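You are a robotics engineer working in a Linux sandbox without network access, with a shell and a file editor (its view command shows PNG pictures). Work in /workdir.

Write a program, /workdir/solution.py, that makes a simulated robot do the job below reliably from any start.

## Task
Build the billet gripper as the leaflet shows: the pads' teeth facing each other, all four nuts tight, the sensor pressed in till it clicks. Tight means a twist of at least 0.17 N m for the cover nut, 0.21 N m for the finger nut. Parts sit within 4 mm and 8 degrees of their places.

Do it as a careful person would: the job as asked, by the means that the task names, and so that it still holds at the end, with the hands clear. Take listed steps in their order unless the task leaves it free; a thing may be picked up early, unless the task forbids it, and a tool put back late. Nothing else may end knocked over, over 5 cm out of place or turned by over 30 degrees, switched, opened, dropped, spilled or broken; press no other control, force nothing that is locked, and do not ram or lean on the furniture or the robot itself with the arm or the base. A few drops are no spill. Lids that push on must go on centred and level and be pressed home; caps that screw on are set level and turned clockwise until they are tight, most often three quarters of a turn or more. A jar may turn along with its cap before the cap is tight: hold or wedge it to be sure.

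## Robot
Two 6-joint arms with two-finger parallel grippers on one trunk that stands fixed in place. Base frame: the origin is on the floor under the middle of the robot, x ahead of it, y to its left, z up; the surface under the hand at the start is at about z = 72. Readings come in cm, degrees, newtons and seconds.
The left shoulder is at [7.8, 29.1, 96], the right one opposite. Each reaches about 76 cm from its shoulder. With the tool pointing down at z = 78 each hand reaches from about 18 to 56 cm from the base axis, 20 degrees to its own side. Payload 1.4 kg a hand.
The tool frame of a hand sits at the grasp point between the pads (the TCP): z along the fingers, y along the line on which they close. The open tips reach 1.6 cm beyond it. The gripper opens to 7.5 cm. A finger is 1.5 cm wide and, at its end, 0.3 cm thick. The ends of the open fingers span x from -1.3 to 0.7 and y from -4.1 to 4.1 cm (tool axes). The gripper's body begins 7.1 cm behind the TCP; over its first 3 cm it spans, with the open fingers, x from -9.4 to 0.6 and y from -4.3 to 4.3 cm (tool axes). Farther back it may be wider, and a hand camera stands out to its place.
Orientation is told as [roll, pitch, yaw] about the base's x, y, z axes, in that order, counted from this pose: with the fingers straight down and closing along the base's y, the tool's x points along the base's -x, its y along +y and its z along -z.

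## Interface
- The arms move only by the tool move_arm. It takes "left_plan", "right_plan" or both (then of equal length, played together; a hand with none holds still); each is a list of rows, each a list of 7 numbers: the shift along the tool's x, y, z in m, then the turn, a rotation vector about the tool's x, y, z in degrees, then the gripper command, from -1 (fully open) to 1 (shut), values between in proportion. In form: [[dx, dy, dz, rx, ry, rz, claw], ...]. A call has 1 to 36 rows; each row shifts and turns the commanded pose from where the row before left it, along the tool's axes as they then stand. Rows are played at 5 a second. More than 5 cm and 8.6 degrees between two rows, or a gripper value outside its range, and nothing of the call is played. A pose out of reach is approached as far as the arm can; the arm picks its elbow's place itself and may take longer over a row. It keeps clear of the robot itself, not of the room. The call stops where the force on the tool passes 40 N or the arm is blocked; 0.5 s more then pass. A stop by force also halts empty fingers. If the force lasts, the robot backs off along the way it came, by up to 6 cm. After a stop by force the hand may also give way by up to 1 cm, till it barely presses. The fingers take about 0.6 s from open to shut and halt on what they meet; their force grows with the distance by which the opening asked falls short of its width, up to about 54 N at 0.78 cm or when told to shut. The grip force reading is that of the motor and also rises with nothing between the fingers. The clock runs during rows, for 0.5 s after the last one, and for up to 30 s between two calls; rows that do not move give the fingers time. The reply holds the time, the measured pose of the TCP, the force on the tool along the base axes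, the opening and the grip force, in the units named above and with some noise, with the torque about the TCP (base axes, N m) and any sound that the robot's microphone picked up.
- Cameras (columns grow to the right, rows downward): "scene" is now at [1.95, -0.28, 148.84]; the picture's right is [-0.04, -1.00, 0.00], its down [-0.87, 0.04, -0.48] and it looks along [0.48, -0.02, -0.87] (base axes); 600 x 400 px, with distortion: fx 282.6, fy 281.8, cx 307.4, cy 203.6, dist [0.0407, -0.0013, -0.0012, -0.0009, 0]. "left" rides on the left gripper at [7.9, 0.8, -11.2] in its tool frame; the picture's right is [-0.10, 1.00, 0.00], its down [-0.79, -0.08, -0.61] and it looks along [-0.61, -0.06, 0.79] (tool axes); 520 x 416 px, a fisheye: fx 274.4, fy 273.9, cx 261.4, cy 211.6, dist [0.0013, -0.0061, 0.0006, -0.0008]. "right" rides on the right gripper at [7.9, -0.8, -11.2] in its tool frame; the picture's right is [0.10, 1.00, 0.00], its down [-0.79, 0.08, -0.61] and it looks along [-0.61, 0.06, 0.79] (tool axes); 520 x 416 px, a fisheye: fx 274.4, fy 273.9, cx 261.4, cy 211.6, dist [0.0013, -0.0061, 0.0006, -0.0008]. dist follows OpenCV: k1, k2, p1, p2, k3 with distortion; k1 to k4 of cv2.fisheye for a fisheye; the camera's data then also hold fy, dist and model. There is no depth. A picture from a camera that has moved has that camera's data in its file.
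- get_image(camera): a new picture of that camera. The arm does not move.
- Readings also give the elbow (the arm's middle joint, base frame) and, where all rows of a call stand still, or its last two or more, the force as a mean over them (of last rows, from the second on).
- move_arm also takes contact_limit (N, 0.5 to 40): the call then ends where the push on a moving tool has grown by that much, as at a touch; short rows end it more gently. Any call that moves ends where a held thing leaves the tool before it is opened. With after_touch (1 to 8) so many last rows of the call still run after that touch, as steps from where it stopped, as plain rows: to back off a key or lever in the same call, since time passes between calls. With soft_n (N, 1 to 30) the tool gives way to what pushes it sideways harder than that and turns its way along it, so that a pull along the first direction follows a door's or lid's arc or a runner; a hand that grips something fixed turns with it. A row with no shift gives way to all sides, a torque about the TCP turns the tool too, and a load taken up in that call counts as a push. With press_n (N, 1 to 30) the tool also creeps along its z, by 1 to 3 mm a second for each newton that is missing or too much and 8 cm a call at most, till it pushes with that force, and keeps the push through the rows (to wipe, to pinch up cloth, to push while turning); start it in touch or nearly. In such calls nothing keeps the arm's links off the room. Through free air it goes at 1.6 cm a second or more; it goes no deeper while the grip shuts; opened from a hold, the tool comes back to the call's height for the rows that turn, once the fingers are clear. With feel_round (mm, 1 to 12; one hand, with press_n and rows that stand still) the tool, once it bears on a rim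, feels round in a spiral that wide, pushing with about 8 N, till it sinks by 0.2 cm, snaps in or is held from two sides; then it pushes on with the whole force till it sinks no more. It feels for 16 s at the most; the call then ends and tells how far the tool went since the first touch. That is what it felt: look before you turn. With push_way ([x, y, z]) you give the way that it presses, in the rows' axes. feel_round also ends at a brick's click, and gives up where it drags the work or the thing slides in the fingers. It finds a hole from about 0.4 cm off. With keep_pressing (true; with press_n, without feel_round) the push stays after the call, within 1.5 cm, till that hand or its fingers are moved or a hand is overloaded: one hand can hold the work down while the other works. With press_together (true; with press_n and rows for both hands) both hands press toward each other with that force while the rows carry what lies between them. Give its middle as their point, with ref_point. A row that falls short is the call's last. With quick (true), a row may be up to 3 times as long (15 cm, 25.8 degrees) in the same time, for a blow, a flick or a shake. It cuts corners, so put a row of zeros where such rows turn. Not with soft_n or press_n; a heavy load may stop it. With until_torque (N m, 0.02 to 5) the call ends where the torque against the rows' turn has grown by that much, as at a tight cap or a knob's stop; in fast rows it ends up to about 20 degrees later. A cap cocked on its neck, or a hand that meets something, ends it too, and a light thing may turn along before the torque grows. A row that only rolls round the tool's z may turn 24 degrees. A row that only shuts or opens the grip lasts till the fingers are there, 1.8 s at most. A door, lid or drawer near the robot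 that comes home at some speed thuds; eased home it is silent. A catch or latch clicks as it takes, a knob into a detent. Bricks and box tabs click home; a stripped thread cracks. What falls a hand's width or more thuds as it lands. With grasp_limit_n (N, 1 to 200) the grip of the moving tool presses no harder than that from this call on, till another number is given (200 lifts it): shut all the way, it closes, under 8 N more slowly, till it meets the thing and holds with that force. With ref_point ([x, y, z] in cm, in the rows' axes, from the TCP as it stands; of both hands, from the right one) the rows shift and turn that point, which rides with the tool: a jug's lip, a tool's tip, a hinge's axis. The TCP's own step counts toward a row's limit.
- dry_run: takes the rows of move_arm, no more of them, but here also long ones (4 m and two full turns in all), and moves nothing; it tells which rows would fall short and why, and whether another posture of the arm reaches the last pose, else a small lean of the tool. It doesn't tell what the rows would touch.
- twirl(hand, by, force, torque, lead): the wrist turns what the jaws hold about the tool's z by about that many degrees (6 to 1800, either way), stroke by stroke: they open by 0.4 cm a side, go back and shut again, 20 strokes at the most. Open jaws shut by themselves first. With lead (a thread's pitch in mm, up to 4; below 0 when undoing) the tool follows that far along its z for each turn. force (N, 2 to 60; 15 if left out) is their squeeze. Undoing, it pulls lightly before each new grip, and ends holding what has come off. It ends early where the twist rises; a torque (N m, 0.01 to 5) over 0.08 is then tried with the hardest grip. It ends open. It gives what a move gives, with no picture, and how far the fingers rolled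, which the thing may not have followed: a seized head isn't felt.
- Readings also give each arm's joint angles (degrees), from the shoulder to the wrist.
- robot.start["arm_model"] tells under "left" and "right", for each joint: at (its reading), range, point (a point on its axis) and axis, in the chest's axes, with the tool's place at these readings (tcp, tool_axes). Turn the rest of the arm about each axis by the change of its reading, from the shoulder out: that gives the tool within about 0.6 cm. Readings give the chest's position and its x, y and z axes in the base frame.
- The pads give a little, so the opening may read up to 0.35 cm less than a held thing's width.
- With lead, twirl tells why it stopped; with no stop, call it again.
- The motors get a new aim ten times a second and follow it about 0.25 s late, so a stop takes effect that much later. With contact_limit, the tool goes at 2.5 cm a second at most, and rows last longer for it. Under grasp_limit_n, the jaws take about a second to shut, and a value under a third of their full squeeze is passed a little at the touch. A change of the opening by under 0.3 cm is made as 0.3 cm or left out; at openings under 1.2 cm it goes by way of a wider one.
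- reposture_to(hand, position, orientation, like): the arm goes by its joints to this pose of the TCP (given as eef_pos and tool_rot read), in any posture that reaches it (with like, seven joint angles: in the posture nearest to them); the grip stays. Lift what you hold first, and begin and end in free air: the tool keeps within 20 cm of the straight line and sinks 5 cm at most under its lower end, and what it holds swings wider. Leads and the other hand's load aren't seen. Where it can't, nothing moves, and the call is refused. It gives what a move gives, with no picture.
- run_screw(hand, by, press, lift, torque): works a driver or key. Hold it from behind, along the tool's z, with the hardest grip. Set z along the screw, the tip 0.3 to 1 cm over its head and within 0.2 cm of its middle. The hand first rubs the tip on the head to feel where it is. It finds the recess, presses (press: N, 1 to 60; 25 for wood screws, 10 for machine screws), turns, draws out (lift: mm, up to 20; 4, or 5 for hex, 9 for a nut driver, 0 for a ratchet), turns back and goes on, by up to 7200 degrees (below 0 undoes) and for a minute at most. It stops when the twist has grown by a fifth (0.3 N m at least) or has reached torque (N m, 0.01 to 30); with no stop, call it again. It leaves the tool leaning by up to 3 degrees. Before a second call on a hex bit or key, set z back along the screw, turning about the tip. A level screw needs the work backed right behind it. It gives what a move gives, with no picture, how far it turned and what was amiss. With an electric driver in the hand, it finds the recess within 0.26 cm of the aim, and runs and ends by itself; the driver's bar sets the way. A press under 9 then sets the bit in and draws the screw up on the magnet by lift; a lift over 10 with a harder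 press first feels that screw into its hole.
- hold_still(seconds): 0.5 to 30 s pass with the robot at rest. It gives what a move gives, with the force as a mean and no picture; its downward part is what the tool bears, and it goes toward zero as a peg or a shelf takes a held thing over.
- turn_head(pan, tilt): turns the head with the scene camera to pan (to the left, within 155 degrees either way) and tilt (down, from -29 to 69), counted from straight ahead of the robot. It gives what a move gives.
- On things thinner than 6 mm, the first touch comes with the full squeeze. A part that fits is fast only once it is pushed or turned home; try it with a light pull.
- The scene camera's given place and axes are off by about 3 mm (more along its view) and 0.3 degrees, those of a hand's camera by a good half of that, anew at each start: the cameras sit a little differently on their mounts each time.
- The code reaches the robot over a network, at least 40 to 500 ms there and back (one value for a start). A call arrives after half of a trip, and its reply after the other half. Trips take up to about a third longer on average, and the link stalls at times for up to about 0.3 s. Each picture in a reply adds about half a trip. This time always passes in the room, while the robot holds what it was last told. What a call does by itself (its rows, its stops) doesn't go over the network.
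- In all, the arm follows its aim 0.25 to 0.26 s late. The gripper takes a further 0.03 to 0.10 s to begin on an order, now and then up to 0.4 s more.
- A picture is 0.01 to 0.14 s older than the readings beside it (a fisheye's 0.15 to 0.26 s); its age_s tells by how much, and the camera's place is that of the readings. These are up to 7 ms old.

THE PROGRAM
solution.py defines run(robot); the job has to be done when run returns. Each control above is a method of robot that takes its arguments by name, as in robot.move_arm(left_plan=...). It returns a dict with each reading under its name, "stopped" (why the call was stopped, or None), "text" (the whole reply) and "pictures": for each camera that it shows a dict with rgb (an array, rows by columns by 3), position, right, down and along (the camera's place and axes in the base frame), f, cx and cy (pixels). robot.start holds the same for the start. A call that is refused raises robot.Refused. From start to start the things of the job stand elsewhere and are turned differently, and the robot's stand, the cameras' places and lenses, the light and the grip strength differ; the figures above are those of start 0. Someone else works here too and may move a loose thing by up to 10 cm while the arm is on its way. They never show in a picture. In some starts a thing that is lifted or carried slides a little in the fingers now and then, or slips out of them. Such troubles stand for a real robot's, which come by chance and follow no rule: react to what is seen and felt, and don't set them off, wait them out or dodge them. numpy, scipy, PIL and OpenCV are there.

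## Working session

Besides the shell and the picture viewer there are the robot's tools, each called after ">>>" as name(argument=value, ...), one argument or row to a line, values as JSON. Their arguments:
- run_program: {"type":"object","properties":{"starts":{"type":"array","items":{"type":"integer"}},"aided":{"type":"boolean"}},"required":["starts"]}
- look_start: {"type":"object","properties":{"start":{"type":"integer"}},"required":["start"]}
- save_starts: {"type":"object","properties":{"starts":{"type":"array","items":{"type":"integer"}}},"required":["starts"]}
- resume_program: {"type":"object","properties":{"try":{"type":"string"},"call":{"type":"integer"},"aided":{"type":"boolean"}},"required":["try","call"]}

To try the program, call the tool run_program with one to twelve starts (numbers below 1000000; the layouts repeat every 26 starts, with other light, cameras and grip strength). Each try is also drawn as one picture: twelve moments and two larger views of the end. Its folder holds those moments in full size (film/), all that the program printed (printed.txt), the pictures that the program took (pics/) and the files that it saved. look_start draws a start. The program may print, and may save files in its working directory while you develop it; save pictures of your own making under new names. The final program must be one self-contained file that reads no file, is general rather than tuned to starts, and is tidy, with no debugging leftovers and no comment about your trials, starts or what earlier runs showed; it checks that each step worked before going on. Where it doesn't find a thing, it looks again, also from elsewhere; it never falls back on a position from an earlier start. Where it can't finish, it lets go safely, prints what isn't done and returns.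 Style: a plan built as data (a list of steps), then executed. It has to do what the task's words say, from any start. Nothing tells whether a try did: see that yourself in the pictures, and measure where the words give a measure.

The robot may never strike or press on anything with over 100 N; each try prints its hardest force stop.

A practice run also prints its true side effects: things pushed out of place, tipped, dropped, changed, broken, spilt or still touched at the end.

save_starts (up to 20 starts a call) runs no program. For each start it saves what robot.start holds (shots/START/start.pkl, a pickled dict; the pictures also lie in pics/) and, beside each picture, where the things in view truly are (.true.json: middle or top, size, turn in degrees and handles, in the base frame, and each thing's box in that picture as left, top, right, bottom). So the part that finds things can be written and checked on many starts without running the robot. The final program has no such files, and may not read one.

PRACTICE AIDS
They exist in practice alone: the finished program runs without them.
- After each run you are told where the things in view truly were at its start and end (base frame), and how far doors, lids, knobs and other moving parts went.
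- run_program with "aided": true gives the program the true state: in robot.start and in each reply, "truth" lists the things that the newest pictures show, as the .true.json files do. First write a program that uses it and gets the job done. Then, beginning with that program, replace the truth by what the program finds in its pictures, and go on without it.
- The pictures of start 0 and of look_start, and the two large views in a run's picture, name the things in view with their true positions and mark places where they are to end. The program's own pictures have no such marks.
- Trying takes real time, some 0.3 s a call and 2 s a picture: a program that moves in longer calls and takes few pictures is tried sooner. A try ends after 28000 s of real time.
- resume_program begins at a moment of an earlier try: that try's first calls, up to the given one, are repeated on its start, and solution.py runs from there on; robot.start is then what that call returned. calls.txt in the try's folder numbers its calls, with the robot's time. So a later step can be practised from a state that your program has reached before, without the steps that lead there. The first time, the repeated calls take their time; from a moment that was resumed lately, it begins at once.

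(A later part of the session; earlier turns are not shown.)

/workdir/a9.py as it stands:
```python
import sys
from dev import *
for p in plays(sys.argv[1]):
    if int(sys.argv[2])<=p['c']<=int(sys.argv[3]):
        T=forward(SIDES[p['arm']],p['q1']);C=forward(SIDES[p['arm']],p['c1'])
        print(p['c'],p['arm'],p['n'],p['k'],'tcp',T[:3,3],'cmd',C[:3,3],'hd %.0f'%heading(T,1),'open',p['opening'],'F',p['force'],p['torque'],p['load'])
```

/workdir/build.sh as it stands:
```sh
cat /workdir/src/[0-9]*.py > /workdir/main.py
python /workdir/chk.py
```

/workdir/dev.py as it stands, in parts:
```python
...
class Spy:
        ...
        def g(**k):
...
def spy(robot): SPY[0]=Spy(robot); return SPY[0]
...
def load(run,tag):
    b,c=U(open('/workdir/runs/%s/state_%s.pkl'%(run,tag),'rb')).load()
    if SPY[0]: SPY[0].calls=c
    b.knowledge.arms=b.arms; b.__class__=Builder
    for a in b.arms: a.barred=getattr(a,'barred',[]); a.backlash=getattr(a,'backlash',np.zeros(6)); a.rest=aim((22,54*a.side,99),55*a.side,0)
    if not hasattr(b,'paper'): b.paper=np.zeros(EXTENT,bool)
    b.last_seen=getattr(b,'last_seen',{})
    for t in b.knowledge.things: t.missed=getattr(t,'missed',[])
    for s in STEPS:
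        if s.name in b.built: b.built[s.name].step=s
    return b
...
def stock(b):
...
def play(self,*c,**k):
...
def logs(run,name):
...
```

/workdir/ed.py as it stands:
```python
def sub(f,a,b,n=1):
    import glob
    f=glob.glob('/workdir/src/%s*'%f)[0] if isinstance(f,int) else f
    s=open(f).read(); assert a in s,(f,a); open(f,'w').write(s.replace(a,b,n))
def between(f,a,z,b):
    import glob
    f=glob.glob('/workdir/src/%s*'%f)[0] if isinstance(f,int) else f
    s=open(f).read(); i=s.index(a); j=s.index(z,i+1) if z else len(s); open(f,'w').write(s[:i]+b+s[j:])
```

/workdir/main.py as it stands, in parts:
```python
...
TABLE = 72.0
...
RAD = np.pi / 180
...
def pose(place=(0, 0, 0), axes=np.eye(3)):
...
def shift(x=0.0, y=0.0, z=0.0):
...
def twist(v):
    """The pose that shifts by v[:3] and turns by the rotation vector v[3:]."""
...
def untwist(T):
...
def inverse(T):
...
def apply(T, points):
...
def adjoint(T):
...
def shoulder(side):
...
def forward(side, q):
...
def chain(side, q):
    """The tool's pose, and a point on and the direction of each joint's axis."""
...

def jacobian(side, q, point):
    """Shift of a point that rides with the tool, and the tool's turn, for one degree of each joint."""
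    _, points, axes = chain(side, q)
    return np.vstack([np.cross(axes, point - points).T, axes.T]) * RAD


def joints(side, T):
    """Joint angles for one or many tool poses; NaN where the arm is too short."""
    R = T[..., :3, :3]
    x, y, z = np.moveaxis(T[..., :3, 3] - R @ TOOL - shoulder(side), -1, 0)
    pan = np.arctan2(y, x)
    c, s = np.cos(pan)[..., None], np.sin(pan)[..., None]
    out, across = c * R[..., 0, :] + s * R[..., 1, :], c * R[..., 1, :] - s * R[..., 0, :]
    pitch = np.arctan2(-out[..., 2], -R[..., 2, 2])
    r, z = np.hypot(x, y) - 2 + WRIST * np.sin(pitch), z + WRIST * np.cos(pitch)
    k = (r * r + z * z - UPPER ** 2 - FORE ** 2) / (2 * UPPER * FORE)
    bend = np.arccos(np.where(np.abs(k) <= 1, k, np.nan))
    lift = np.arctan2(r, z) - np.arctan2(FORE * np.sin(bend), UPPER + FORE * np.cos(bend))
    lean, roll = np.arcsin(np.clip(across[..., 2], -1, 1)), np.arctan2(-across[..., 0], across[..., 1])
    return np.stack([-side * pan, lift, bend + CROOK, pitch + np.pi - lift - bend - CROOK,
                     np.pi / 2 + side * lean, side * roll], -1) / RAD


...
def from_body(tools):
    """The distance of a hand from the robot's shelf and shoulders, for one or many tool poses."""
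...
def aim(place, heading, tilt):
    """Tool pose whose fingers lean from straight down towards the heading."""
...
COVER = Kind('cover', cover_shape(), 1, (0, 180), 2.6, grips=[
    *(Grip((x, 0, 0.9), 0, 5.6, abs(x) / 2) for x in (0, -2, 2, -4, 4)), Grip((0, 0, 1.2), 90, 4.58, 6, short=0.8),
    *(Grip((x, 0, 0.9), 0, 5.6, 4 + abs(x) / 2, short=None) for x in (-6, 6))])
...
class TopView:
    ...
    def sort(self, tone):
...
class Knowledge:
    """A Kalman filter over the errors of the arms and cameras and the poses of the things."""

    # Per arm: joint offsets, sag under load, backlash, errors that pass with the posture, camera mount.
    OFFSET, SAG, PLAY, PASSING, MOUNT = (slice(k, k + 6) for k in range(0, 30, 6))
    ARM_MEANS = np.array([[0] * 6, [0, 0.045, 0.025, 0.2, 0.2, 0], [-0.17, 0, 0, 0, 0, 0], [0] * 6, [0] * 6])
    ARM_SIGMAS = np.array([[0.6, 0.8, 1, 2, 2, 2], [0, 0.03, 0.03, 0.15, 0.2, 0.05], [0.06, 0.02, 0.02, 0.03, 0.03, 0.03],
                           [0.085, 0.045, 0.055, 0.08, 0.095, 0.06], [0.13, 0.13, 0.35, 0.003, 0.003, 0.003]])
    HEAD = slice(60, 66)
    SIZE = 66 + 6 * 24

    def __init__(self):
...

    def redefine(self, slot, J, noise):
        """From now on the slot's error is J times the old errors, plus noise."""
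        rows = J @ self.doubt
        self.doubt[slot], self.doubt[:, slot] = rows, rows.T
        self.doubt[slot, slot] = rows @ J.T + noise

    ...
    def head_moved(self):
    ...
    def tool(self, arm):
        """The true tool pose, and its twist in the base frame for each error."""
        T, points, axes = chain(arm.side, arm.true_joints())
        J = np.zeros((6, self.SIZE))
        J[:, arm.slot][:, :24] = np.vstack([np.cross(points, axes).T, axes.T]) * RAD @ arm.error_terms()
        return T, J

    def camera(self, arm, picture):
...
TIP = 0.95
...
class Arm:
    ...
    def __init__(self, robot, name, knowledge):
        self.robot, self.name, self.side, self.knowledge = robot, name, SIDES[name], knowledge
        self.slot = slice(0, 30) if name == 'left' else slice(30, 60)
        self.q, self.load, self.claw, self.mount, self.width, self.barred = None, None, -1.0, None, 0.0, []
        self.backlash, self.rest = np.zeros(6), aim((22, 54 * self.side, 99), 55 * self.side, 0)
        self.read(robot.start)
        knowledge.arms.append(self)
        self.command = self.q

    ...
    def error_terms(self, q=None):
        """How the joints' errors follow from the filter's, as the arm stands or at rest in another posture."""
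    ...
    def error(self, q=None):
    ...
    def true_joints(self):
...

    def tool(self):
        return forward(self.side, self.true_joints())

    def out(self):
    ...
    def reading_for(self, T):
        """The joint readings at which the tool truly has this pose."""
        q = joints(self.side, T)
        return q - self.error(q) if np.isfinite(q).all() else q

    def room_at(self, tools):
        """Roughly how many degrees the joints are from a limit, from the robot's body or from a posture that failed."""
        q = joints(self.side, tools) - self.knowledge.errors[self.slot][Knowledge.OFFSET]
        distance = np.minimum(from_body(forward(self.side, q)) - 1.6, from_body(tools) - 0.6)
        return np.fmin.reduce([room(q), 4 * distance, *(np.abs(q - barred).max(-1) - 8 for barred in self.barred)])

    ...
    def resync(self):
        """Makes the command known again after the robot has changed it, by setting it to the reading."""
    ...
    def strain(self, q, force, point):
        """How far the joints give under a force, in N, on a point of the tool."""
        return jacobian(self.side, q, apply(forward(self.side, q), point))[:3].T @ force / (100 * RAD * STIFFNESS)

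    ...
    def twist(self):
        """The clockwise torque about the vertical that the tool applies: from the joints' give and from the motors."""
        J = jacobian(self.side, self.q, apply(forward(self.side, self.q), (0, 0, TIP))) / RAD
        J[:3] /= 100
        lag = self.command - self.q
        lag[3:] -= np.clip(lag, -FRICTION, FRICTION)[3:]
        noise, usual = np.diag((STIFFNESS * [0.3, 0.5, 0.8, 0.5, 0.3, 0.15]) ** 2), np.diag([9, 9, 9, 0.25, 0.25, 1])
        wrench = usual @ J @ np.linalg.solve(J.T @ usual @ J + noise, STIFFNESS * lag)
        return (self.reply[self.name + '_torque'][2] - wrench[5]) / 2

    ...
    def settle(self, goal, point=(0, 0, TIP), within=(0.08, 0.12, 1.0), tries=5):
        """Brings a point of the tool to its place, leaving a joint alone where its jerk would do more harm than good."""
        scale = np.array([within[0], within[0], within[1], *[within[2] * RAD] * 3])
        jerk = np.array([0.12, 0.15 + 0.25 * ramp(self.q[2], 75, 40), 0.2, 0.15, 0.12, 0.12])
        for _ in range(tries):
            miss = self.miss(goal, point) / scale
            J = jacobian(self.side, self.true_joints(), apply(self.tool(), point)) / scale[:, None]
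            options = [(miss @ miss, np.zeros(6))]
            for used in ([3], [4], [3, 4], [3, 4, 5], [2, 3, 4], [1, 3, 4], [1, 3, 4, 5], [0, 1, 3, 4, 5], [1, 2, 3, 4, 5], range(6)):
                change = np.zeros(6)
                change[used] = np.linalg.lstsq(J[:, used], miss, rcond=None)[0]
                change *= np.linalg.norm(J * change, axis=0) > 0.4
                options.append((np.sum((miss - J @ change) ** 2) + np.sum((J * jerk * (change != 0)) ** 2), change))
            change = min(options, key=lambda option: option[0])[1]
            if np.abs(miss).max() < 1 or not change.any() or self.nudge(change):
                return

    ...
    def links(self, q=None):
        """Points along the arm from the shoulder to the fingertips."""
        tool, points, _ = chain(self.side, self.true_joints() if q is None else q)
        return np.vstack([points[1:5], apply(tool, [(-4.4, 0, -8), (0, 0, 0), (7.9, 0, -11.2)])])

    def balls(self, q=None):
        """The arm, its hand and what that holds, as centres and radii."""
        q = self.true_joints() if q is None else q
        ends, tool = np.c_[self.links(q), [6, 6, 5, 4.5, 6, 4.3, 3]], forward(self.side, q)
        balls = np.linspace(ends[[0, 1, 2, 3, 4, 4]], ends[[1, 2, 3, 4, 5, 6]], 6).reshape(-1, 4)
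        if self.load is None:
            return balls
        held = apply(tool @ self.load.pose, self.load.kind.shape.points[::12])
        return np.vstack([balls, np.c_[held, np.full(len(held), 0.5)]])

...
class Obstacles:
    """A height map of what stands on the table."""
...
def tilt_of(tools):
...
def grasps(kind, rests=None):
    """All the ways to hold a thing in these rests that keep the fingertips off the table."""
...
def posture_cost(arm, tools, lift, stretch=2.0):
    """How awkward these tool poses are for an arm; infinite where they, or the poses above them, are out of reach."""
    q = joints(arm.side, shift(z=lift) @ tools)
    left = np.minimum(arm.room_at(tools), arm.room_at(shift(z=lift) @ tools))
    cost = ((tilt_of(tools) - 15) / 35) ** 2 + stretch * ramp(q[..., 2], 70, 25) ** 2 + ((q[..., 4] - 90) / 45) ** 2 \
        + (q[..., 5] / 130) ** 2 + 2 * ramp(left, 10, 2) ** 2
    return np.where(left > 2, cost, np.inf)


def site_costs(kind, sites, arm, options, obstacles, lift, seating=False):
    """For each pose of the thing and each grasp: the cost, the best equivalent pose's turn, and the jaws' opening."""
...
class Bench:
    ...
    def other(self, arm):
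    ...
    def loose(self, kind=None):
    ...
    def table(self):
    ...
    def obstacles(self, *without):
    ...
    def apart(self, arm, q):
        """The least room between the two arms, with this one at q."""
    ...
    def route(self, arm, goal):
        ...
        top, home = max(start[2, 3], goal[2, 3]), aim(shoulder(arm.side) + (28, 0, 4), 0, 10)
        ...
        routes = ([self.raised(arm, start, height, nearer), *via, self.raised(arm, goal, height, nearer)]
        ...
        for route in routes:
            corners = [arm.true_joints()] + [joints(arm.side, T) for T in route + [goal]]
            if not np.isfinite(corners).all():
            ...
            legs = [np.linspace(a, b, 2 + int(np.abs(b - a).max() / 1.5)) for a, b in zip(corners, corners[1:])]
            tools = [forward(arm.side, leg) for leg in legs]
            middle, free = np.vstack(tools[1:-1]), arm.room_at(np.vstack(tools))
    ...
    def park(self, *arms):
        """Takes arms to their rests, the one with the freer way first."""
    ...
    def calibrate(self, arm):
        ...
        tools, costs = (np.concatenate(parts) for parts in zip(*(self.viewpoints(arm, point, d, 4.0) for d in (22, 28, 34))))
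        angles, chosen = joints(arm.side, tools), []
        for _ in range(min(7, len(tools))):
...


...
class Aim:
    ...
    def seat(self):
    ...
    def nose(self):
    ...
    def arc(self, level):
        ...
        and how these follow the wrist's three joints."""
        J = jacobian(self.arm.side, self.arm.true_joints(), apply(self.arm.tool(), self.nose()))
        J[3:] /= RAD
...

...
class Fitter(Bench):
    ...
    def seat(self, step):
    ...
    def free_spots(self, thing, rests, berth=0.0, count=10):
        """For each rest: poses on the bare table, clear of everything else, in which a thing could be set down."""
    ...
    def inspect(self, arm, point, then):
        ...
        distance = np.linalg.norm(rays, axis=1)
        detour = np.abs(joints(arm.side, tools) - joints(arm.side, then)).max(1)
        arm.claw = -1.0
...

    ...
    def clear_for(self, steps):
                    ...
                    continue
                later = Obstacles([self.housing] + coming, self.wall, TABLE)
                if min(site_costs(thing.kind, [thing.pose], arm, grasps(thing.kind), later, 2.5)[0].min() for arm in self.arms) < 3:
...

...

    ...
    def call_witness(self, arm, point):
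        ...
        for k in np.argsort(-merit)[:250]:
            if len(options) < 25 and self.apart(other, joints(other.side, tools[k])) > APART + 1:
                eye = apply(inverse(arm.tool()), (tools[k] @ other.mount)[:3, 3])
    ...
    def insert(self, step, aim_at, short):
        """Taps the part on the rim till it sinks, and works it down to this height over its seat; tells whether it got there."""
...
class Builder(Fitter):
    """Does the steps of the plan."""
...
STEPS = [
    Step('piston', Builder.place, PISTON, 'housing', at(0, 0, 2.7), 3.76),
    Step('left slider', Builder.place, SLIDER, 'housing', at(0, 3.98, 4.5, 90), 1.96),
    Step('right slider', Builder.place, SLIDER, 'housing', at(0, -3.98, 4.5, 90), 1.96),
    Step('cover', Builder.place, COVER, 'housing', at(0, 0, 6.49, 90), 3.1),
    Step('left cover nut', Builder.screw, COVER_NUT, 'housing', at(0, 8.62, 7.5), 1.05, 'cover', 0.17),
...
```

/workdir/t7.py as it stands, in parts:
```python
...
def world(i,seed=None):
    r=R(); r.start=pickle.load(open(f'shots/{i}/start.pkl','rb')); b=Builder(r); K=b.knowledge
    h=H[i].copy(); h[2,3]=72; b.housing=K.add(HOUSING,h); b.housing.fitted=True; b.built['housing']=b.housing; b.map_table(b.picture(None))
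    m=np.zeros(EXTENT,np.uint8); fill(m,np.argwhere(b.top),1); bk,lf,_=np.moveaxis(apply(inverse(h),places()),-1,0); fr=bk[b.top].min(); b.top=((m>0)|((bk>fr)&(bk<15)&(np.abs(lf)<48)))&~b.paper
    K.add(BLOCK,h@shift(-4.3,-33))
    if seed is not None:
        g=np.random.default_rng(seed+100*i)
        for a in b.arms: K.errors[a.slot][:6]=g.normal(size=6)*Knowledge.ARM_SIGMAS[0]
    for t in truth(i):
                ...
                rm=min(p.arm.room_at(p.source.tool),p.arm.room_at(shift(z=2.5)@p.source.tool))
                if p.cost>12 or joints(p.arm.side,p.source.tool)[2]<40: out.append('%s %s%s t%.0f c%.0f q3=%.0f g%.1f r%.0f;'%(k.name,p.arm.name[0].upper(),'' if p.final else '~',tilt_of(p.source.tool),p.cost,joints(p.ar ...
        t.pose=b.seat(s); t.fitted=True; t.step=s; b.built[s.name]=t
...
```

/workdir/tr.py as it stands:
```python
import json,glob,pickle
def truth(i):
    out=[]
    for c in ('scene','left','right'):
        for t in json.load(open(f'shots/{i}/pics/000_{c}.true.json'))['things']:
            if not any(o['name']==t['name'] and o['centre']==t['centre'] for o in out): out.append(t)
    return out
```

```bash
cd /workdir; cp -r src src_046; cat > e1.py <<'E'
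from ed import *
between(1,'def jacobian(','def joints(','''def jacobian(side, q, point):
    """Shift of a point of the tool, and the tool's turn, for one degree of each joint."""
    tool, points, axes = chain(side, q)
    return np.vstack([np.cross(axes, apply(tool, point) - points).T, axes.T]) * RAD


''')
between(4,'    # Per arm: joint offsets','    def redefine','''    # Per arm: joint offsets, sag under load, backlash, errors that pass with the posture, camera mount, arm mount.
    OFFSET, SAG, PLAY, PASSING, MOUNT, BASE = (slice(k, k + 6) for k in range(0, 36, 6))
    ARM_MEANS = np.array([[0] * 6, [0, 0.045, 0.025, 0.28, 0.42, 0.1], [-0.17, 0, 0, 0, 0, 0], [0] * 6, [0] * 6,
                          [0, 0.06, -0.19, 0.001, -0.01, 0]])
    ARM_SIGMAS = np.array([[0.2, 0.3, 0.25, 0.4, 0.3, 2], [0, 0.02, 0.02, 0.1, 0.12, 0.05],
                           [0.05, 0.02, 0.02, 0.03, 0.03, 0.03], [0.085, 0.045, 0.055, 0.08, 0.095, 0.06],
                           [0.13, 0.13, 0.3, 0.003, 0.003, 0.003], [0.2, 0.2, 0.12, 0.002, 0.004, 0]])
    # An offset of the wrist or the elbow comes with other offsets, and a shift of the arm, that make up for it at the tips.
    LINKED = np.array([[0, 0.2, -0.28, 2.6, 0, 0, 0.94, 0.05, -0.18], [0.52, 0, 0, 0, 1.6, 0, 0, -0.15, 0],
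                       [0, -0.14, 0.4, 0, 0, 0, 0.2, -0.08, 0.04]])
    HEAD = slice(72, 78)
    SIZE = 78 + 6 * 24

    def __init__(self):
        self.errors, self.doubt, self.things, self.arms = np.zeros(self.SIZE), np.zeros((self.SIZE, self.SIZE)), [], []
        self.head_moved()

    def add_arm(self, arm):
        """Makes room for an arm's errors; gives their slot."""
        slot, mirror, linked = slice(36 * len(self.arms), 36 * len(self.arms) + 36), np.ones(36), np.zeros((3, 36))
        mirror[self.BASE] = 1, arm.side, 1, arm.side, 1, 1
        linked[:, self.OFFSET], linked[:, self.BASE][:, :3] = self.LINKED[:, :6], self.LINKED[:, 6:]
        self.errors[slot] = mirror * self.ARM_MEANS.ravel()
        self.doubt[slot, slot] = np.diag(self.ARM_SIGMAS.ravel() ** 2) + (mirror * linked).T @ (mirror * linked)
        self.arms.append(arm)
        return slot

''')
sub(4,'''        T, points, axes = chain(arm.side, arm.true_joints())
        J = np.zeros((6, self.SIZE))
        J[:, arm.slot][:, :24] = np.vstack([np.cross(points, axes).T, axes.T]) * RAD @ arm.error_terms()
        return T, J''','''        T, points, axes = chain(arm.side, arm.true_joints())
        J = np.zeros((6, self.SIZE))
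        J[:, arm.slot][:, :24] = adjoint(arm.base()) @ np.vstack([np.cross(points, axes).T, axes.T]) * RAD @ arm.error_terms()
        J[:, arm.slot][:, self.BASE] = adjoint(pose(shoulder(arm.side)))
        return arm.base() @ T, J''')
sub(4,"        self.slot = slice(0, 30) if name == 'left' else slice(30, 60)\n","        self.slot = knowledge.add_arm(self)\n")
sub(4,"        knowledge.arms.append(self)\n","")
sub(4,'''    def tool(self):
        return forward(self.side, self.true_joints())
''','''    def base(self):
        """The motion that takes the arm from its nominal mount to its true one."""
        return pose(shoulder(self.side)) @ twist(self.knowledge.errors[self.slot][Knowledge.BASE]) @ pose(-shoulder(self.side))

    def tool(self, q=None):
        """The true tool pose, now or at one or many sets of true joint angles."""
        return self.base() @ forward(self.side, self.true_joints() if q is None else q)

    def joints_at(self, tools):
        return joints(self.side, inverse(self.base()) @ tools)
''')
sub(4,"        q = joints(self.side, T)\n        return q - self.error(q)","        q = self.joints_at(T)\n        return q - self.error(q)")
sub(4,"q = joints(self.side, tools) - self.know","q = self.joints_at(tools) - self.know")
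sub(4,"jacobian(self.side, q, apply(forward(self.side, q), point))","jacobian(self.side, q, point)")
sub(4,"jacobian(self.side, self.q, apply(forward(self.side, self.q), (0, 0, TIP)))","jacobian(self.side, self.q, (0, 0, TIP))")
sub(4,"jacobian(self.side, self.true_joints(), apply(self.tool(), point))","jacobian(self.side, self.true_joints(), point)")
sub(4,"return np.vstack([points[1:5], apply(tool, [(-4.4, 0, -8), (0, 0, 0), (7.9, 0, -11.2)])])","return apply(self.base(), np.vstack([points[1:5], apply(tool, [(-4.4, 0, -8), (0, 0, 0), (7.9, 0, -11.2)])]))")
sub(4,'''        q = self.true_joints() if q is None else q
        ends, tool = np.c_[self.links(q), [6, 6, 5, 4.5, 6, 4.3, 3]], forward(self.side, q)
''','''        ends = np.c_[self.links(q), [6, 6, 5, 4.5, 6, 4.3, 3]]
''')
sub(4,"held = apply(tool @ self.load.pose","held = apply(self.tool(q) @ self.load.pose")
sub(5,"q = joints(arm.side, shift(z=lift) @ tools)","q = arm.joints_at(shift(z=lift) @ tools)")
sub(6,"[joints(arm.side, T) for T in route + [goal]]","[arm.joints_at(T) for T in route + [goal]]")
sub(6,"[forward(arm.side, leg) for leg in legs]","[arm.tool(leg) for leg in legs]")
sub(6,"joints(arm.side, tools), []","arm.joints_at(tools), []")
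sub(7,"self.arm.true_joints(), apply(self.arm.tool(), self.nose()))","self.arm.true_joints(), self.nose())")
sub(7,"np.abs(joints(arm.side, tools) - joints(arm.side, then))","np.abs(arm.joints_at(tools) - arm.joints_at(then))")
sub(7,"joints(other.side, tools[k])","other.joints_at(tools[k])")
sub(7,"coming, self.wall, TABLE)","coming, self.wall, self.table())")
sub('dev.py',"    b.knowledge.arms=b.arms;","""    K=b.knowledge
    if len(K.errors)<K.SIZE:
        ix=np.r_[0:30,36:66,72:K.SIZE]; e=np.zeros(K.SIZE); e[ix]=K.errors; D=np.zeros((K.SIZE,K.SIZE)); D[np.ix_(ix,ix)]=K.doubt; K.errors,K.doubt=e,D
        b.arms[0].slot=slice(0,36); b.arms[1].slot=slice(36,72)
        for t in K.things: t.slot=slice(t.slot.start+12,t.slot.stop+12)
    b.knowledge.arms=b.arms;""")
sub('t7.py',"K.errors[a.slot][:6]=g.normal(size=6)*Knowledge.ARM_SIGMAS[0]","K.errors[a.slot]=g.multivariate_normal(K.errors[a.slot],K.doubt[a.slot,a.slot])")
sub('t7.py',"joints(p.arm.side,p.source.tool)","p.arm.joints_at(p.source.tool)",9)
E
python e1.py; sh build.sh; grep -n "joints(\|forward(" src/[4-9]*.py | grep -v "true_joints()" ; python - <<'E'
from dev import *
b=load('046_start25','t146'); stock(b)
t=b.loose(COVER)[0]; ob=b.obstacles(t); G=grasps(COVER)
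for name,o in (('all',ob),('housing',Obstacles([b.housing],b.wall,b.table())),('none',Obstacles([],[],b.table()))):
  for a in b.arms:
    c=site_costs(COVER,[t.pose],a,G,o,2.5)[0][0]; print(name,a.name,[(G[k].grip[:2],round(float(tilt_of(t.pose@G[k].tool))),c[k].round(1)) for k in np.argsort(c)[:3] if np.isfinite(c[k])])
print([len(s) for s in b.free_spots(t,COVER.rests)])
for a in b.arms: print(np.sort(site_costs(COVER,[b.seat(STEPS[3])],a,G,ob,3.4,True)[0][0])[:5])
E
grep -n -B8 -A8 -m1 "Trouble" runs/046_start23/log.txt; python a9.py 046_start23 165 180 | cut -c1-220
```

```text
src/4_state.py:184:        q = joints(self.side, self.told)
src/4_state.py:203:    def true_joints(self):
src/4_state.py:215:        return joints(self.side, inverse(self.base()) @ tools)
src/4_state.py:228:        distance = np.minimum(from_body(forward(self.side, q)) - 1.6, from_body(tools) - 0.6)
src/4_state.py:245:        poses = [forward(self.side, self.command)]
src/4_state.py:251:                stretch = [forward(self.side, self.command + change * k / steps) for k in range(steps + 1)]
src/4_state.py:259:            poses[-1:-1] = [forward(self.side, self.command - last * k) for k in (0.45, 0.15)]
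stock: housing 1.00 [48.8 -7.4 76.3] -44; finger nut 0.88 [ 43.1 -26.9  72.7] 0; finger nut 0.85 [35.9 -5.  72.7] 0; cover 0.86 [66.6 -4.1 72.4] 71; piston 0.86 [48.8 -7.4 78.1] -44; pad 0.83 [45.9  5.2 72.7] -132; cover nut 0.80 [30.  -8.3 72.6] 0; finger 0.79 [48.8 19.1 72.8] 115; finger 0.75 [63.2 15.4 72.8] 105; block 0.73 [ 23.3 -28.8  73. ] 134; slider 0.75 [ 46.  -10.3  79.3] 47; sensor 0.68 [ 25.1 -12.2  72.7] 57; slider 0.72 [51.6 -4.5 79.4] 47; cover 0.49 [ 16.4 -22.5  72.4] 90
all left []
all right []
housing left []
housing right []
none left [(((0, 0, 1.2), 90), 55, np.float64(5.1))]
none right [(((-4, 0, 0.9), 0), 50, np.float64(4.8)), (((0, 0, 1.2), 90), 55, np.float64(6.3)), (((-6, 0, 0.9), 0), 50, np.float64(6.4))]
[54]
[inf inf inf inf inf]
[0.04 0.06 0.14 0.25 0.37]
59-== saved 3 at call 204 time 355.1 real 357
60-   TRUE jaw slider [50.8, 10.0, 79.4] -90.0 0
61-   TRUE jaw slider [50.8, 18.0, 79.4] 90.0 0
62-#208 carry cover left 0.59 final Grip(point=(0, 0, 0.9), across=0, width=5.6, cost=0.0, skew=0, short=0) 15.16 14.96
63-#220 pick miss [ 0.08  0.1   0.06 -0.38 -0.22  0.3 ]
64-#221 closed 5.58 5.6
65-#225 hover [ 0.05  0.29  4.43  0.31 -0.01  0.57]
66-#226 watch [True] [ 0.07  0.32  4.44  0.37 -0.17  0.63]
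67:Trouble: the right hand falls short of its goal.
68-== saved t228 at call 228 time 403.2 real 390
69-Trouble: the right hand falls short of its goal.
70-== saved t231 at call 231 time 405.7 real 393
71-Trouble: the right hand falls short of its goal.
72-== saved t234 at call 234 time 408.3 real 395
73-Trouble: the right hand falls short of its goal.
74-== saved t237 at call 237 time 410.9 real 397
75-Trouble: the right hand falls short of its goal.
165 left 1 {'pace': 0.4, 'wait': 1} tcp [ 34.49 -19.65  76.09] cmd [ 34.44 -19.62  75.38] hd 40 open 3.7 F [-1.9, 3.6, 1.2] [0.0, -0.01, -0.02] None
166 left 0 {'wait': 2, 'grasp_limit_n': 200} tcp [ 34.51 -19.66  76.04] cmd [ 34.44 -19.62  75.38] hd 40 open 2.42 F [-2.2, 4.9, 1.0] [-0.09, -0.01, 0.02] None
167 left 0 {'wait': 2, 'grasp_limit_n': 200} tcp [ 34.62 -19.82  76.09] cmd [ 34.44 -19.62  75.38] hd 40 open 3.72 F [0.9, 0.3, 1.1] [0.04, 0.0, -0.03] None
168 left 3 {'wait': 2} tcp [ 34.94 -20.03  79.37] cmd [ 34.93 -20.07  80.37] hd 40 open 3.72 F [1.9, -3.5, -0.7] [-0.06, -0.01, -0.01] None
169 left 2 {'pace': 1.0, 'wait': 0} tcp [22.09 54.92 98.7 ] cmd [21.72 54.54 98.94] hd 144 open 3.72 F [-0.3, -0.3, -0.4] [0.07, 0.01, -0.04] None
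171 right 2 {'pace': 1.0, 'wait': 2} tcp [ 34.07 -18.55  83.41] cmd [ 33.85 -18.9   82.92] hd 112 open 7.5 F [1.3, -0.9, 1.9] [-0.01, 0.05, 0.01] None
173 right 2 {'pace': 1.0, 'wait': 2} tcp [ 34.02 -18.56  79.18] cmd [ 33.8  -18.62  79.05] hd 134 open 4.5 F [-0.2, 0.2, 1.4] [-0.04, 0.05, -0.06] None
175 right 1 {'pace': 0.4, 'wait': 1} tcp [ 34.09 -18.67  79.2 ] cmd [ 34.08 -18.81  79.12] hd 134 open 4.5 F [0.6, 0.2, 0.5] [0.0, 0.03, 0.0] None
176 right 1 {'pace': 0.4, 'wait': 1} tcp [ 34.15 -18.67  79.11] cmd [ 34.16 -18.79  78.9 ] hd 134 open 4.5 F [-1.1, 1.2, 0.8] [0.05, 0.01, 0.03] None
178 right 3 {} tcp [ 33.98 -18.58  77.17] cmd [ 33.83 -18.6   76.77] hd 134 open 4.5 F [0.3, -0.2, 1.0] [-0.04, 0.03, -0.04] None
179 right 1 {'pace': 0.4, 'wait': 1} tcp [ 34.06 -18.66  76.79] cmd [ 34.12 -18.82  76.45] hd 134 open 4.5 F [-0.3, 0.7, 2.1] [0.03, 0.06, -0.03] None
180 right 1 {'pace': 0.4, 'wait': 1} tcp [ 34.26 -18.63  76.77] cmd [ 34.27 -18.78  76.54] hd 134 open 4.5 F [0.2, 0.2, 1.5] [-0.02, 0.04, 0.02] None
```

```bash
cd /workdir; python - <<'E'
from dev import *
for f in logs('046_start23','follow'):
    if 222<=f['c']<=240: print(f['c'],f['arm'],f['by'],'a',f['a'].round(),'goal',f['b'].round(),'got',f['q'].round())
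b=load('046_start23','t228'); L,R=b.arms
print(L.q,R.q,b.apart(R,R.true_joints()),L.tool()[:3,3],R.tool()[:3,3])
a,c=R.balls(),L.balls(); d=np.linalg.norm(a[:,None,:3]-c[:,:3],axis=2)-a[:,None,3]-c[:,3]; i,j=np.unravel_index(d.argmin(),d.shape); print(i%6,i//6,j%6,j//6,a[i],c[j]); print(R.links(),L.links())
print(R.reply['text'])
print(R.room_at(R.tool()), from_body(forward(R.side,R.q)))
E
grep -n "^22[6-9]\|^23[0-1]" runs/046_start23/calls.txt | cut -c1-300; ls runs/046_start23/film
```

```text
222 left glide/withdraw a [-19.  65.  56.  48. 104.  53.] goal [-19.  64.  55.  50. 104.  53.] got [-19.  64.  56.  50. 104.  53.]
225 left travel/line_up a [ 20.  47.  62.  64.  77. -72.] goal [ 20.  48.  66.  60.  77. -72.] got [ 20.  48.  66.  60.  77. -72.]
227 right travel/call_witness a [ 64.  17.  98.  26. 126.  39.] goal [ 63.  32.  88.  20. 125.  38.] got [ 63.  23.  94.  24. 126.  39.]
230 right travel/park a [-56.   5.  87.  84.  88.  -3.] goal [-56.  13.  87.  76.  88.  -3.] got [ 63.  23.  94.  25. 126.  39.]
233 right travel/park a [-56.   3.  90.  83.  88.  -3.] goal [-56.  13.  87.  76.  88.  -3.] got [ 64.  23.  94.  25. 126.  39.]
236 right travel/park a [-56.   3.  90.  83.  88.  -3.] goal [-56.  13.  87.  76.  88.  -3.] got [ 64.  23.  94.  27. 126.  39.]
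239 right travel/park a [-56.   3.  90.  83.  88.  -3.] goal [-56.  13.  87.  76.  88.  -3.] got [ 64.  23.  94.  29. 126.  39.]
[ 19.81  47.71  66.1   59.81  76.8  -71.6 ] [ 63.36  23.12  94.28  24.11 125.58  38.66] 4.151825201221294 [50.1  14.03 84.9 ] [34.17  8.28 93.86]
4 0 1 2 [ 31.02   7.8  102.42   6.  ] [ 35.56  19.37 112.1    5.6 ]
[[  6.91 -28.22  96.01]
 [ 11.63 -18.88 120.25]
 [ 22.68   2.96 114.16]
 [ 24.57   6.71 108.06]
 [ 31.02   7.8  102.42]
 [ 34.17   8.28  93.86]
 [ 20.74   5.91  95.19]] [[  7.89  29.32  96.01]
 [ 26.21  22.73 113.84]
 [ 49.59  14.32 109.48]
 [ 50.18  14.11 102.11]
 [ 50.13  11.86  93.77]
 [ 50.1   14.03  84.9 ]
 [ 50.19  24.57  93.66]]
time: 403.2
left_eef_pos: [50.99, 14.08, 84.82]
left_tool_rot: [2.0, -14.5, -92.4]
left_force: [-1.1, -0.5, -1.4]
left_torque: [0.03, -0.01, 0.01]
left_opening: 5.58
left_gripper_force: 50.6
left_joint angles: [19.8, 47.7, 0.0, 66.1, 59.8, 76.8, -71.6]
left_elbow: [26.3, 22.7, 113.8]
right_eef_pos: [34.28, 9.76, 94.57]
right_tool_rot: [3.0, -50.4, 10.5]
right_force: [0.7, 3.3, 0.3]
right_torque: [-0.07, 0.07, -0.04]
right_opening: 4.34
right_gripper_force: 0.1
right_joint angles: [63.3, 23.1, 0.0, 94.3, 24.0, 125.6, 38.6]
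right_elbow: [11.6, -18.9, 120.29]
chest position: [0.0, -0.01, 95.99]
chest axes: [[1.0, 0.0, 0.0], [0.0, 1.0, 0.0], [0.0, 0.0, 1.0]]
head pan, tilt: [17.2, 57.3]
0.5462535620125806 10.225993869915035
226:226 395.6 s get_image
227:227 402.4 s move_arm
228:228 403.2 s reposture_to
229:229 403.9 s reposture_to
230:230 404.9 s move_arm
231:231 405.7 s reposture_to
00_0s.png
01_21s.png
02_44s.png
03_70s.png
04_93s.png
05_121s.png
06_150s.png
07_198s.png
08_236s.png
09_303s.png
10_362s.png
11_420s.png
```

>>> look_start(
  start=25,
)

```text
time: 0.0
left_eef_pos: [26.04, 8.53, 100.05]
left_tool_rot: [-0.9, -0.7, -0.3]
left_force: [1.0, -0.1, -0.1]
left_torque: [0.0, 0.02, 0.0]
left_opening: 7.5
left_gripper_force: 0.1
left_joint angles: [41.2, 10.8, 0.0, 88.0, 80.1, 89.8, 41.0]
left_elbow: [11.2, 25.4, 121.89]
right_eef_pos: [30.27, -13.98, 100.25]
right_tool_rot: [0.4, 0.1, 0.1]
right_force: [0.1, -0.8, -0.3]
right_torque: [0.04, 0.02, 0.03]
right_opening: 7.5
right_gripper_force: 0.1
right_joint angles: [29.0, 12.5, 0.0, 85.6, 81.8, 89.6, 28.8]
right_elbow: [12.7, -26.3, 121.82]
chest position: [-0.0, -0.01, 96.0]
chest axes: [[1.0, 0.0, 0.0], [0.0, 1.0, 0.0], [0.0, 0.0, 1.0]]
head pan, tilt: [-25.4, 56.0]
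pictures: runs/048_start25/pics/000_scene.png, runs/048_start25/pics/000_right.png, runs/048_start25/pics/000_left.png
```

```bash
cd /workdir; cat > solution.py <<'E'
from dev import *
def run(robot):
    robot=spy(robot); b=load('046_start23','t228'); L,R=b.arms; R.barred=[]
    R.resync(); print(R.reply['text'][-900:])
    class D:
        Refused=robot.Refused
        def move_arm(s,**k):
            k={a:v for a,v in k.items() if a.endswith('plan')}
            print('DRY',robot.dry_run(**k)['text'][:900]); r=robot.move_arm(**k); print([l for l in r['text'].split('\n') if not l.startswith('left')]); return r
        def reposture_to(s,**k): return robot.reposture_to(**k)
    R.robot=D()
    try: b.park(R)
    except Trouble as t: print(t)
    print(R.q)
E
```

```text
(no output)
```

>>> resume_program(
  try="046_start23",
  call=228,
  aided=true,
)

```text
start 23: the program crashed; ended at 403 s after 0 calls; force stops 0; side effects: bg cover is still touched; picture: runs/049_start23/film.png
truly, at the start (base frame, cm): wedge piston middle [61.5, 0.7, 75.4], turned 125.0 degrees; cover plate middle [55.0, 48.0, 72.5], turned 76.0 degrees; jaw slider middle [34.9, -18.6, 74.8], turned -48.0 degrees; gripper finger middle [42.4, 47.5, 72.8], turned -127.0 degrees; toothed pad middle [54.4, -18.5, 72.8], turned -29.0 degrees; jaw slider middle [58.0, -5.6, 74.8], turned 41.0 degrees; gripper finger middle [36.5, 26.7, 72.8], turned 70.0 degrees; toothed pad middle [52.7, -29.3, 72.8], turned 36.0 degrees; cover nut middle [41.4, 5.5, 72.7], turned 30.0 degrees; finger nut middle [46.3, -3.3, 72.7], turned -111.0 degrees; cover nut middle [38.9, -7.8, 72.7], turned 88.0 degrees; finger nut middle [52.1, -11.1, 72.7], turned -87.0 degrees; jaw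 sensor middle [41.1, -23.6, 72.8], turned 165.0 degrees; short billet middle [39.8, -42.5, 73.6], turned -87.0 degrees; short billet middle [39.8, -51.0, 73.6], turned -94.0 degrees; short billet middle [52.8, -42.5, 73.6], turned 88.0 degrees
truly, at the end (base frame, cm): wedge piston middle [50.9, 14.0, 78.2], turned 139.0 degrees; cover plate middle [50.8, 14.3, 83.4], turned -89.0 degrees; jaw slider middle [50.8, 10.0, 79.4], turned -90.0 degrees; gripper finger middle [42.4, 47.5, 72.8], turned -127.0 degrees; toothed pad middle [54.4, -18.5, 72.8], turned -29.0 degrees; jaw slider middle [50.8, 18.0, 79.4], turned 90.0 degrees; gripper finger middle [36.5, 26.7, 72.8], turned 70.0 degrees; toothed pad middle [52.7, -29.3, 72.8], turned 36.0 degrees; cover nut middle [41.4, 5.5, 72.7], turned 30.0 degrees; finger nut middle [46.3, -3.3, 72.7], turned -111.0 degrees; cover nut middle [38.9, -7.8, 72.7], turned 88.0 degrees; finger nut middle [52.1, -11.1, 72.7], turned -87.0 degrees; jaw sensor middle [41.1, -23.6, 72.8], turned 165.0 degrees; leaflet middle [77.4, 26.3, 85.3], turned -80.0 degrees
Traceback (most recent call last):
  File "solution.py", line 1, in <module>
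    from dev import *
ModuleNotFoundError: No module named 'dev'
```

View /workdir/runs/048_start25/pics/000_scene.png

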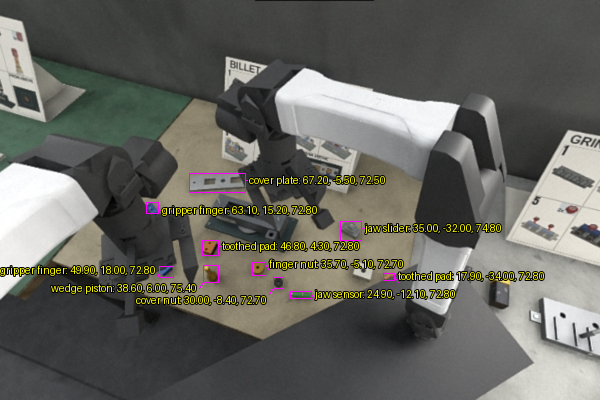

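```bash
cd /workdir; sed -i '1i import sys; sys.path.insert(0,"/workdir")' solution.py; python t7.py - 25 15 18 6 22 24 0 4 10 16
```

```text
25 cover R t50 c9 q3=25 g2.0 r66; **pad NONE src inf (alone 2.5) seat 0.0 at [ 18. -34.] r13 yaw92 rel[ -4. -41.]** 23s
15 slider R~ t65 c11 q3=37 g2.0 r73; **finger nut NONE src inf (alone 1.3) seat 0.0 at [58.  8.] r57 yaw38 rel[ 7. -6.]** 18s
18 cover L t50 c18 q3=109 g6.0 r48; cover nut R t55 c6 q3=36 g0.0 r67; **finger nut NONE src inf (alone 0.6) seat 0.5 at [54. -2.] r55 yaw55 rel[-7. -1.]** 13s
6 **sensor NONE src inf (alone inf) seat 2.4 at [ 76. -16.] r71 yaw-107 rel[ 25. -24.]** 20s
22  17s
24 cover L~ t30 c12 q3=62 g6.0 r57; cover nut R t55 c8 q3=24 g0.0 r63; 9s
0  18s
4 finger nut R t35 c2 q3=38 g0.0 r63; 20s
10 cover R~ t50 c8 q3=39 g1.0 r69; 16s
16 finger R t45 c6 q3=29 g0.0 r59; 10s
```

>>> resume_program(
  try="046_start23",
  call=228,
  aided=true,
)

```text
start 23: the program ran to its end; ended at 406 s after 4 calls; force stops 0; side effects: bg cover is still touched; picture: runs/050_start23/film.png
truly, at the start (base frame, cm): wedge piston middle [61.5, 0.7, 75.4], turned 125.0 degrees; cover plate middle [55.0, 48.0, 72.5], turned 76.0 degrees; jaw slider middle [34.9, -18.6, 74.8], turned -48.0 degrees; gripper finger middle [42.4, 47.5, 72.8], turned -127.0 degrees; toothed pad middle [54.4, -18.5, 72.8], turned -29.0 degrees; jaw slider middle [58.0, -5.6, 74.8], turned 41.0 degrees; gripper finger middle [36.5, 26.7, 72.8], turned 70.0 degrees; toothed pad middle [52.7, -29.3, 72.8], turned 36.0 degrees; cover nut middle [41.4, 5.5, 72.7], turned 30.0 degrees; finger nut middle [46.3, -3.3, 72.7], turned -111.0 degrees; cover nut middle [38.9, -7.8, 72.7], turned 88.0 degrees; finger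 nut middle [52.1, -11.1, 72.7], turned -87.0 degrees; jaw sensor middle [41.1, -23.6, 72.8], turned 165.0 degrees; short billet middle [39.8, -42.5, 73.6], turned -87.0 degrees; short billet middle [39.8, -51.0, 73.6], turned -94.0 degrees; short billet middle [52.8, -42.5, 73.6], turned 88.0 degrees
truly, at the end (base frame, cm): wedge piston middle [50.9, 14.0, 78.2], turned 139.0 degrees; cover plate middle [50.8, 14.3, 83.4], turned -89.0 degrees; jaw slider middle [50.8, 10.0, 79.4], turned -90.0 degrees; gripper finger middle [42.4, 47.5, 72.8], turned -127.0 degrees; toothed pad middle [54.4, -18.5, 72.8], turned -29.0 degrees; jaw slider middle [50.8, 18.0, 79.4], turned 90.0 degrees; gripper finger middle [36.5, 26.7, 72.8], turned 70.0 degrees; toothed pad middle [52.7, -29.3, 72.8], turned 36.0 degrees; cover nut middle [41.4, 5.5, 72.7], turned 30.0 degrees; finger nut middle [46.3, -3.3, 72.7], turned -111.0 degrees; cover nut middle [38.9, -7.8, 72.7], turned 88.0 degrees; finger nut middle [52.1, -11.1, 72.7], turned -87.0 degrees; jaw sensor middle [41.1, -23.6, 72.8], turned 165.0 degrees; leaflet middle [77.4, 26.3, 85.3], turned -80.0 degrees
time: 403.9
left_eef_pos: [50.99, 14.06, 84.82]
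left_tool_rot: [2.0, -14.5, -92.4]
left_force: [-2.0, -0.4, -2.0]
left_torque: [-0.03, 0.02, 0.03]
left_opening: 5.58
left_gripper_force: 51.1
left_joint angles: [19.8, 47.7, 0.0, 66.1, 59.8, 76.8, -71.6]
left_elbow: [26.3, 22.7, 113.79]
right_eef_pos: [34.25, 9.81, 94.55]
right_tool_rot: [3.0, -50.4, 10.6]
right_force: [0.4, -0.2, 0.0]
right_torque: [0.01, 0.0, 0.01]
right_opening: 4.34
right_gripper_force: 0.1
right_joint angles: [63.4, 23.2, 0.0, 94.2, 24.1, 125.6, 38.6]
right_elbow: [11.5, -18.89, 120.29]
chest position: [0.0, -0.01, 95.99]
chest axes: [[1.0, 0.0, 0.0], [0.0, 1.0, 0.0], [0.0, 0.0, 1.0]]
head pan, tilt: [17.2, 57.3]
DRY right hand would fall short: row 1, 2, 3 (row 1: the arm would meet the other arm; short by 3.0 cm and 0.0 degrees; another posture of the arm reaches the last pose)
['time: 404.9', 'right_eef_pos: [34.14, 9.63, 94.48]', 'right_tool_rot: [2.3, -50.1, 11.2]', 'right_force: [0.6, 1.8, -1.2]', 'right_torque: [0.05, -0.04, 0.0]', 'right_opening: 4.34', 'right_gripper_force: 0.0', 'right_joint angles: [63.4, 23.1, 0.0, 94.2, 24.7, 125.6, 38.6]', 'right_elbow: [11.5, -18.89, 120.29]', 'right hand out of reach, approached as far as the arm can: row 1 (row 1: the arm would meet the other arm; short by 3.0 cm and 0.0 degrees)', "right joints allow a turn about the tool's z of: [80.0, 0.0]", 'chest position: [0.0, -0.01, 95.99]', 'chest axes: [[1.0, 0.0, 0.0], [0.0, 1.0, 0.0], [0.0, 0.0, 1.0]]', 'head pan, tilt: [17.2, 57.3]']
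the right hand falls short of its goal
[ 63.52  23.23  94.21  24.76 125.62  38.74]
```

```bash
cd /workdir; cat > solution.py <<'E'
import sys; sys.path.insert(0,"/workdir")
from dev import *
import re
def run(robot):
    g=np.random.default_rng(1); b=Builder(robot); out=[]
    for a in b.arms:
        a.play(joints(a.side,a.rest))
    def rows(a,qs):
        P=[forward(a.side,q) for q in [a.command]+list(qs)]
        return [[*map(float,untwist(inverse(x)@y)/[100,100,100,RAD,RAD,RAD]),0.] for x,y in zip(P,P[1:])]
    n=0
    while n<260:
        A,W=b.arms[::g.choice([1,-1])]; p=np.array([g.uniform(44,60),g.uniform(-22,22),g.uniform(80,86)])
        T=aim(p,g.uniform(-180,180),g.uniform(-10,45)); qa=joints(A.side,T)
        if not posture_cost(A,T[None],0)[0]<2: continue
        d=g.choice([14,20,24,29]); ahead=(7.9-.37*d,0,.93*d-11.2); V=aim(p+g.normal(size=3)*3,g.uniform(-180,180),g.uniform(-30,50))@shift(*ahead@-np.eye(3)); qw=joints(W.side,V)
        if not posture_cost(W,V[None],0)[0]<3 or V[2,3]<78: continue
        mid=W.command+.55*(qw-W.command)
        QA=list(np.linspace(A.command,qa,7)[1:])+[qa]*30; QW=[W.command]*6+list(np.linspace(W.command,mid,5)[1:])+list(np.linspace(mid,qw,27)[1:])
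        keep=A.q; A.q=qa; ap=b.apart(W,qw); A.q=keep
        if ap>7: continue
        n+=1
        try: t=robot.dry_run(**{A.name+'_plan':rows(A,QA),W.name+'_plan':rows(W,QW)})['text']
        except robot.Refused as e: t='REFUSED %s'%e
        if n<4: print(t[:500])
        out.append((A.side,qa,QW,t))
    pickle.dump(out,open('dry.pkl','wb'))
E
```

```text
(no output)
```

>>> run_program(
  starts=[0],
  aided=true,
)

```text
start 0: the program crashed; ended at 5 s after 5 calls; force stops 0; side effects: none; picture: runs/051_start0/film.png
truly, at the start (base frame, cm): wedge piston middle [43.3, 30.2, 75.4], turned 148.0 degrees; cover plate middle [57.0, 30.2, 72.5], turned -58.0 degrees; jaw slider middle [47.1, -27.3, 74.8], turned -29.0 degrees; gripper finger middle [39.0, 17.6, 72.8], turned 94.0 degrees; toothed pad middle [33.6, -4.4, 72.8], turned -162.0 degrees; jaw slider middle [72.5, -29.4, 74.8], turned -133.0 degrees; gripper finger middle [40.1, 24.7, 72.8], turned -99.0 degrees; toothed pad middle [56.7, -36.6, 72.8], turned -154.0 degrees; cover nut middle [62.9, -18.6, 72.7], turned 8.0 degrees; finger nut middle [29.8, -33.5, 72.7], turned 145.0 degrees; cover nut middle [34.5, 11.5, 72.7], turned -35.0 degrees; finger nut middle [35.8, -32.0, 72.7], turned 116.0 degrees; jaw sensor middle [28.8, -19.5, 72.8], turned -141.0 degrees; short billet middle [39.8, -57.5, 73.6], turned -87.0 degrees; short billet middle [39.8, -66.0, 73.6], turned -94.0 degrees; short billet middle [52.8, -57.5, 73.6], turned 88.0 degrees
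truly, at the end (base frame, cm): wedge piston middle [43.3, 30.2, 75.4], turned 148.0 degrees; cover plate middle [57.0, 30.2, 72.5], turned -58.0 degrees; jaw slider middle [47.1, -27.3, 74.8], turned -29.0 degrees; gripper finger middle [39.0, 17.6, 72.8], turned 94.0 degrees; toothed pad middle [33.6, -4.4, 72.8], turned -162.0 degrees; jaw slider middle [72.5, -29.4, 74.8], turned -133.0 degrees; gripper finger middle [40.1, 24.7, 72.8], turned -99.0 degrees; toothed pad middle [56.7, -36.6, 72.8], turned -154.0 degrees; cover nut middle [62.9, -18.6, 72.7], turned 8.0 degrees; finger nut middle [29.8, -33.5, 72.7], turned 145.0 degrees; cover nut middle [34.5, 11.5, 72.7], turned -35.0 degrees; finger nut middle [35.8, -32.0, 72.7], turned 116.0 degrees; jaw sensor middle [28.8, -19.5, 72.8], turned -141.0 degrees; short billet middle [39.8, -57.5, 73.6], turned -87.0 degrees; short billet middle [39.8, -66.0, 73.6], turned -94.0 degrees; short billet middle [52.8, -57.5, 73.6], turned 88.0 degrees
Traceback (most recent call last):
  File "solution.py", line 7, in run
    a.play(joints(a.side,a.rest))
    ~~~~~~^^^^^^^^^^^^^^^^^^^^^^^
  File "/workdir/dev.py", line 95, in play
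    with open('play.pkl','ab') as f: pickle.dump(dict(c=SPY[0].calls,arm=self.name,c0=c0,q0=q0,c1=self.command.copy(),q1=self.q.copy(),n=len(c),k=k,load=self.load and self.load.kind.name,force=self.reply[self.name+'_force'],torque=self.reply[self.name+'_torque'],opening=self.opening),f)
                                                        ^^^^^^^^^^^^
AttributeError: 'NoneType' object has no attribute 'calls'
```

```bash
cd /workdir; sed -i 's/    g=np.random.default_rng(1); b=Builder(robot)/    robot=spy(robot); g=np.random.default_rng(1); b=Builder(robot)/; s/t=robot.dry_run/t=robot._r.dry_run/' solution.py
```

```text
(no output)
```

>>> run_program(
  starts=[0],
  aided=true,
)

```text
start 0: the program ran to its end; ended at 30 s after 266 calls; force stops 0; side effects: none; picture: runs/052_start0/film.png
truly, at the start (base frame, cm): wedge piston middle [43.3, 30.2, 75.4], turned 148.0 degrees; cover plate middle [57.0, 30.2, 72.5], turned -58.0 degrees; jaw slider middle [47.1, -27.3, 74.8], turned -29.0 degrees; gripper finger middle [39.0, 17.6, 72.8], turned 94.0 degrees; toothed pad middle [33.6, -4.4, 72.8], turned -162.0 degrees; jaw slider middle [72.5, -29.4, 74.8], turned -133.0 degrees; gripper finger middle [40.1, 24.7, 72.8], turned -99.0 degrees; toothed pad middle [56.7, -36.6, 72.8], turned -154.0 degrees; cover nut middle [62.9, -18.6, 72.7], turned 8.0 degrees; finger nut middle [29.8, -33.5, 72.7], turned 145.0 degrees; cover nut middle [34.5, 11.5, 72.7], turned -35.0 degrees; finger nut middle [35.8, -32.0, 72.7], turned 116.0 degrees; jaw sensor middle [28.8, -19.5, 72.8], turned -141.0 degrees; short billet middle [39.8, -57.5, 73.6], turned -87.0 degrees; short billet middle [39.8, -66.0, 73.6], turned -94.0 degrees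; short billet middle [52.8, -57.5, 73.6], turned 88.0 degrees
truly, at the end (base frame, cm): wedge piston middle [43.3, 30.2, 75.4], turned 148.0 degrees; cover plate middle [57.0, 30.2, 72.5], turned -58.0 degrees; jaw slider middle [47.1, -27.3, 74.8], turned -29.0 degrees; gripper finger middle [39.0, 17.6, 72.8], turned 94.0 degrees; toothed pad middle [33.6, -4.4, 72.8], turned -162.0 degrees; jaw slider middle [72.5, -29.4, 74.8], turned -133.0 degrees; gripper finger middle [40.1, 24.7, 72.8], turned -99.0 degrees; toothed pad middle [56.7, -36.6, 72.8], turned -154.0 degrees; cover nut middle [62.9, -18.6, 72.7], turned 8.0 degrees; finger nut middle [29.8, -33.5, 72.7], turned 145.0 degrees; cover nut middle [34.5, 11.5, 72.7], turned -35.0 degrees; finger nut middle [35.8, -32.0, 72.7], turned 116.0 degrees; jaw sensor middle [28.8, -19.5, 72.8], turned -141.0 degrees; short billet middle [39.8, -57.5, 73.6], turned -87.0 degrees; short billet middle [39.8, -66.0, 73.6], turned -94.0 degrees; short billet middle [52.8, -57.5, 73.6], turned 88.0 degrees
every row is in reach
left hand would fall short: row 29, 30, 31, 32, 33, 34, 35, 36 (row 29: the arm would meet the other arm; short by 1.1 cm and 2.0 degrees; another posture of the arm reaches the last pose)
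every row is in reach
```

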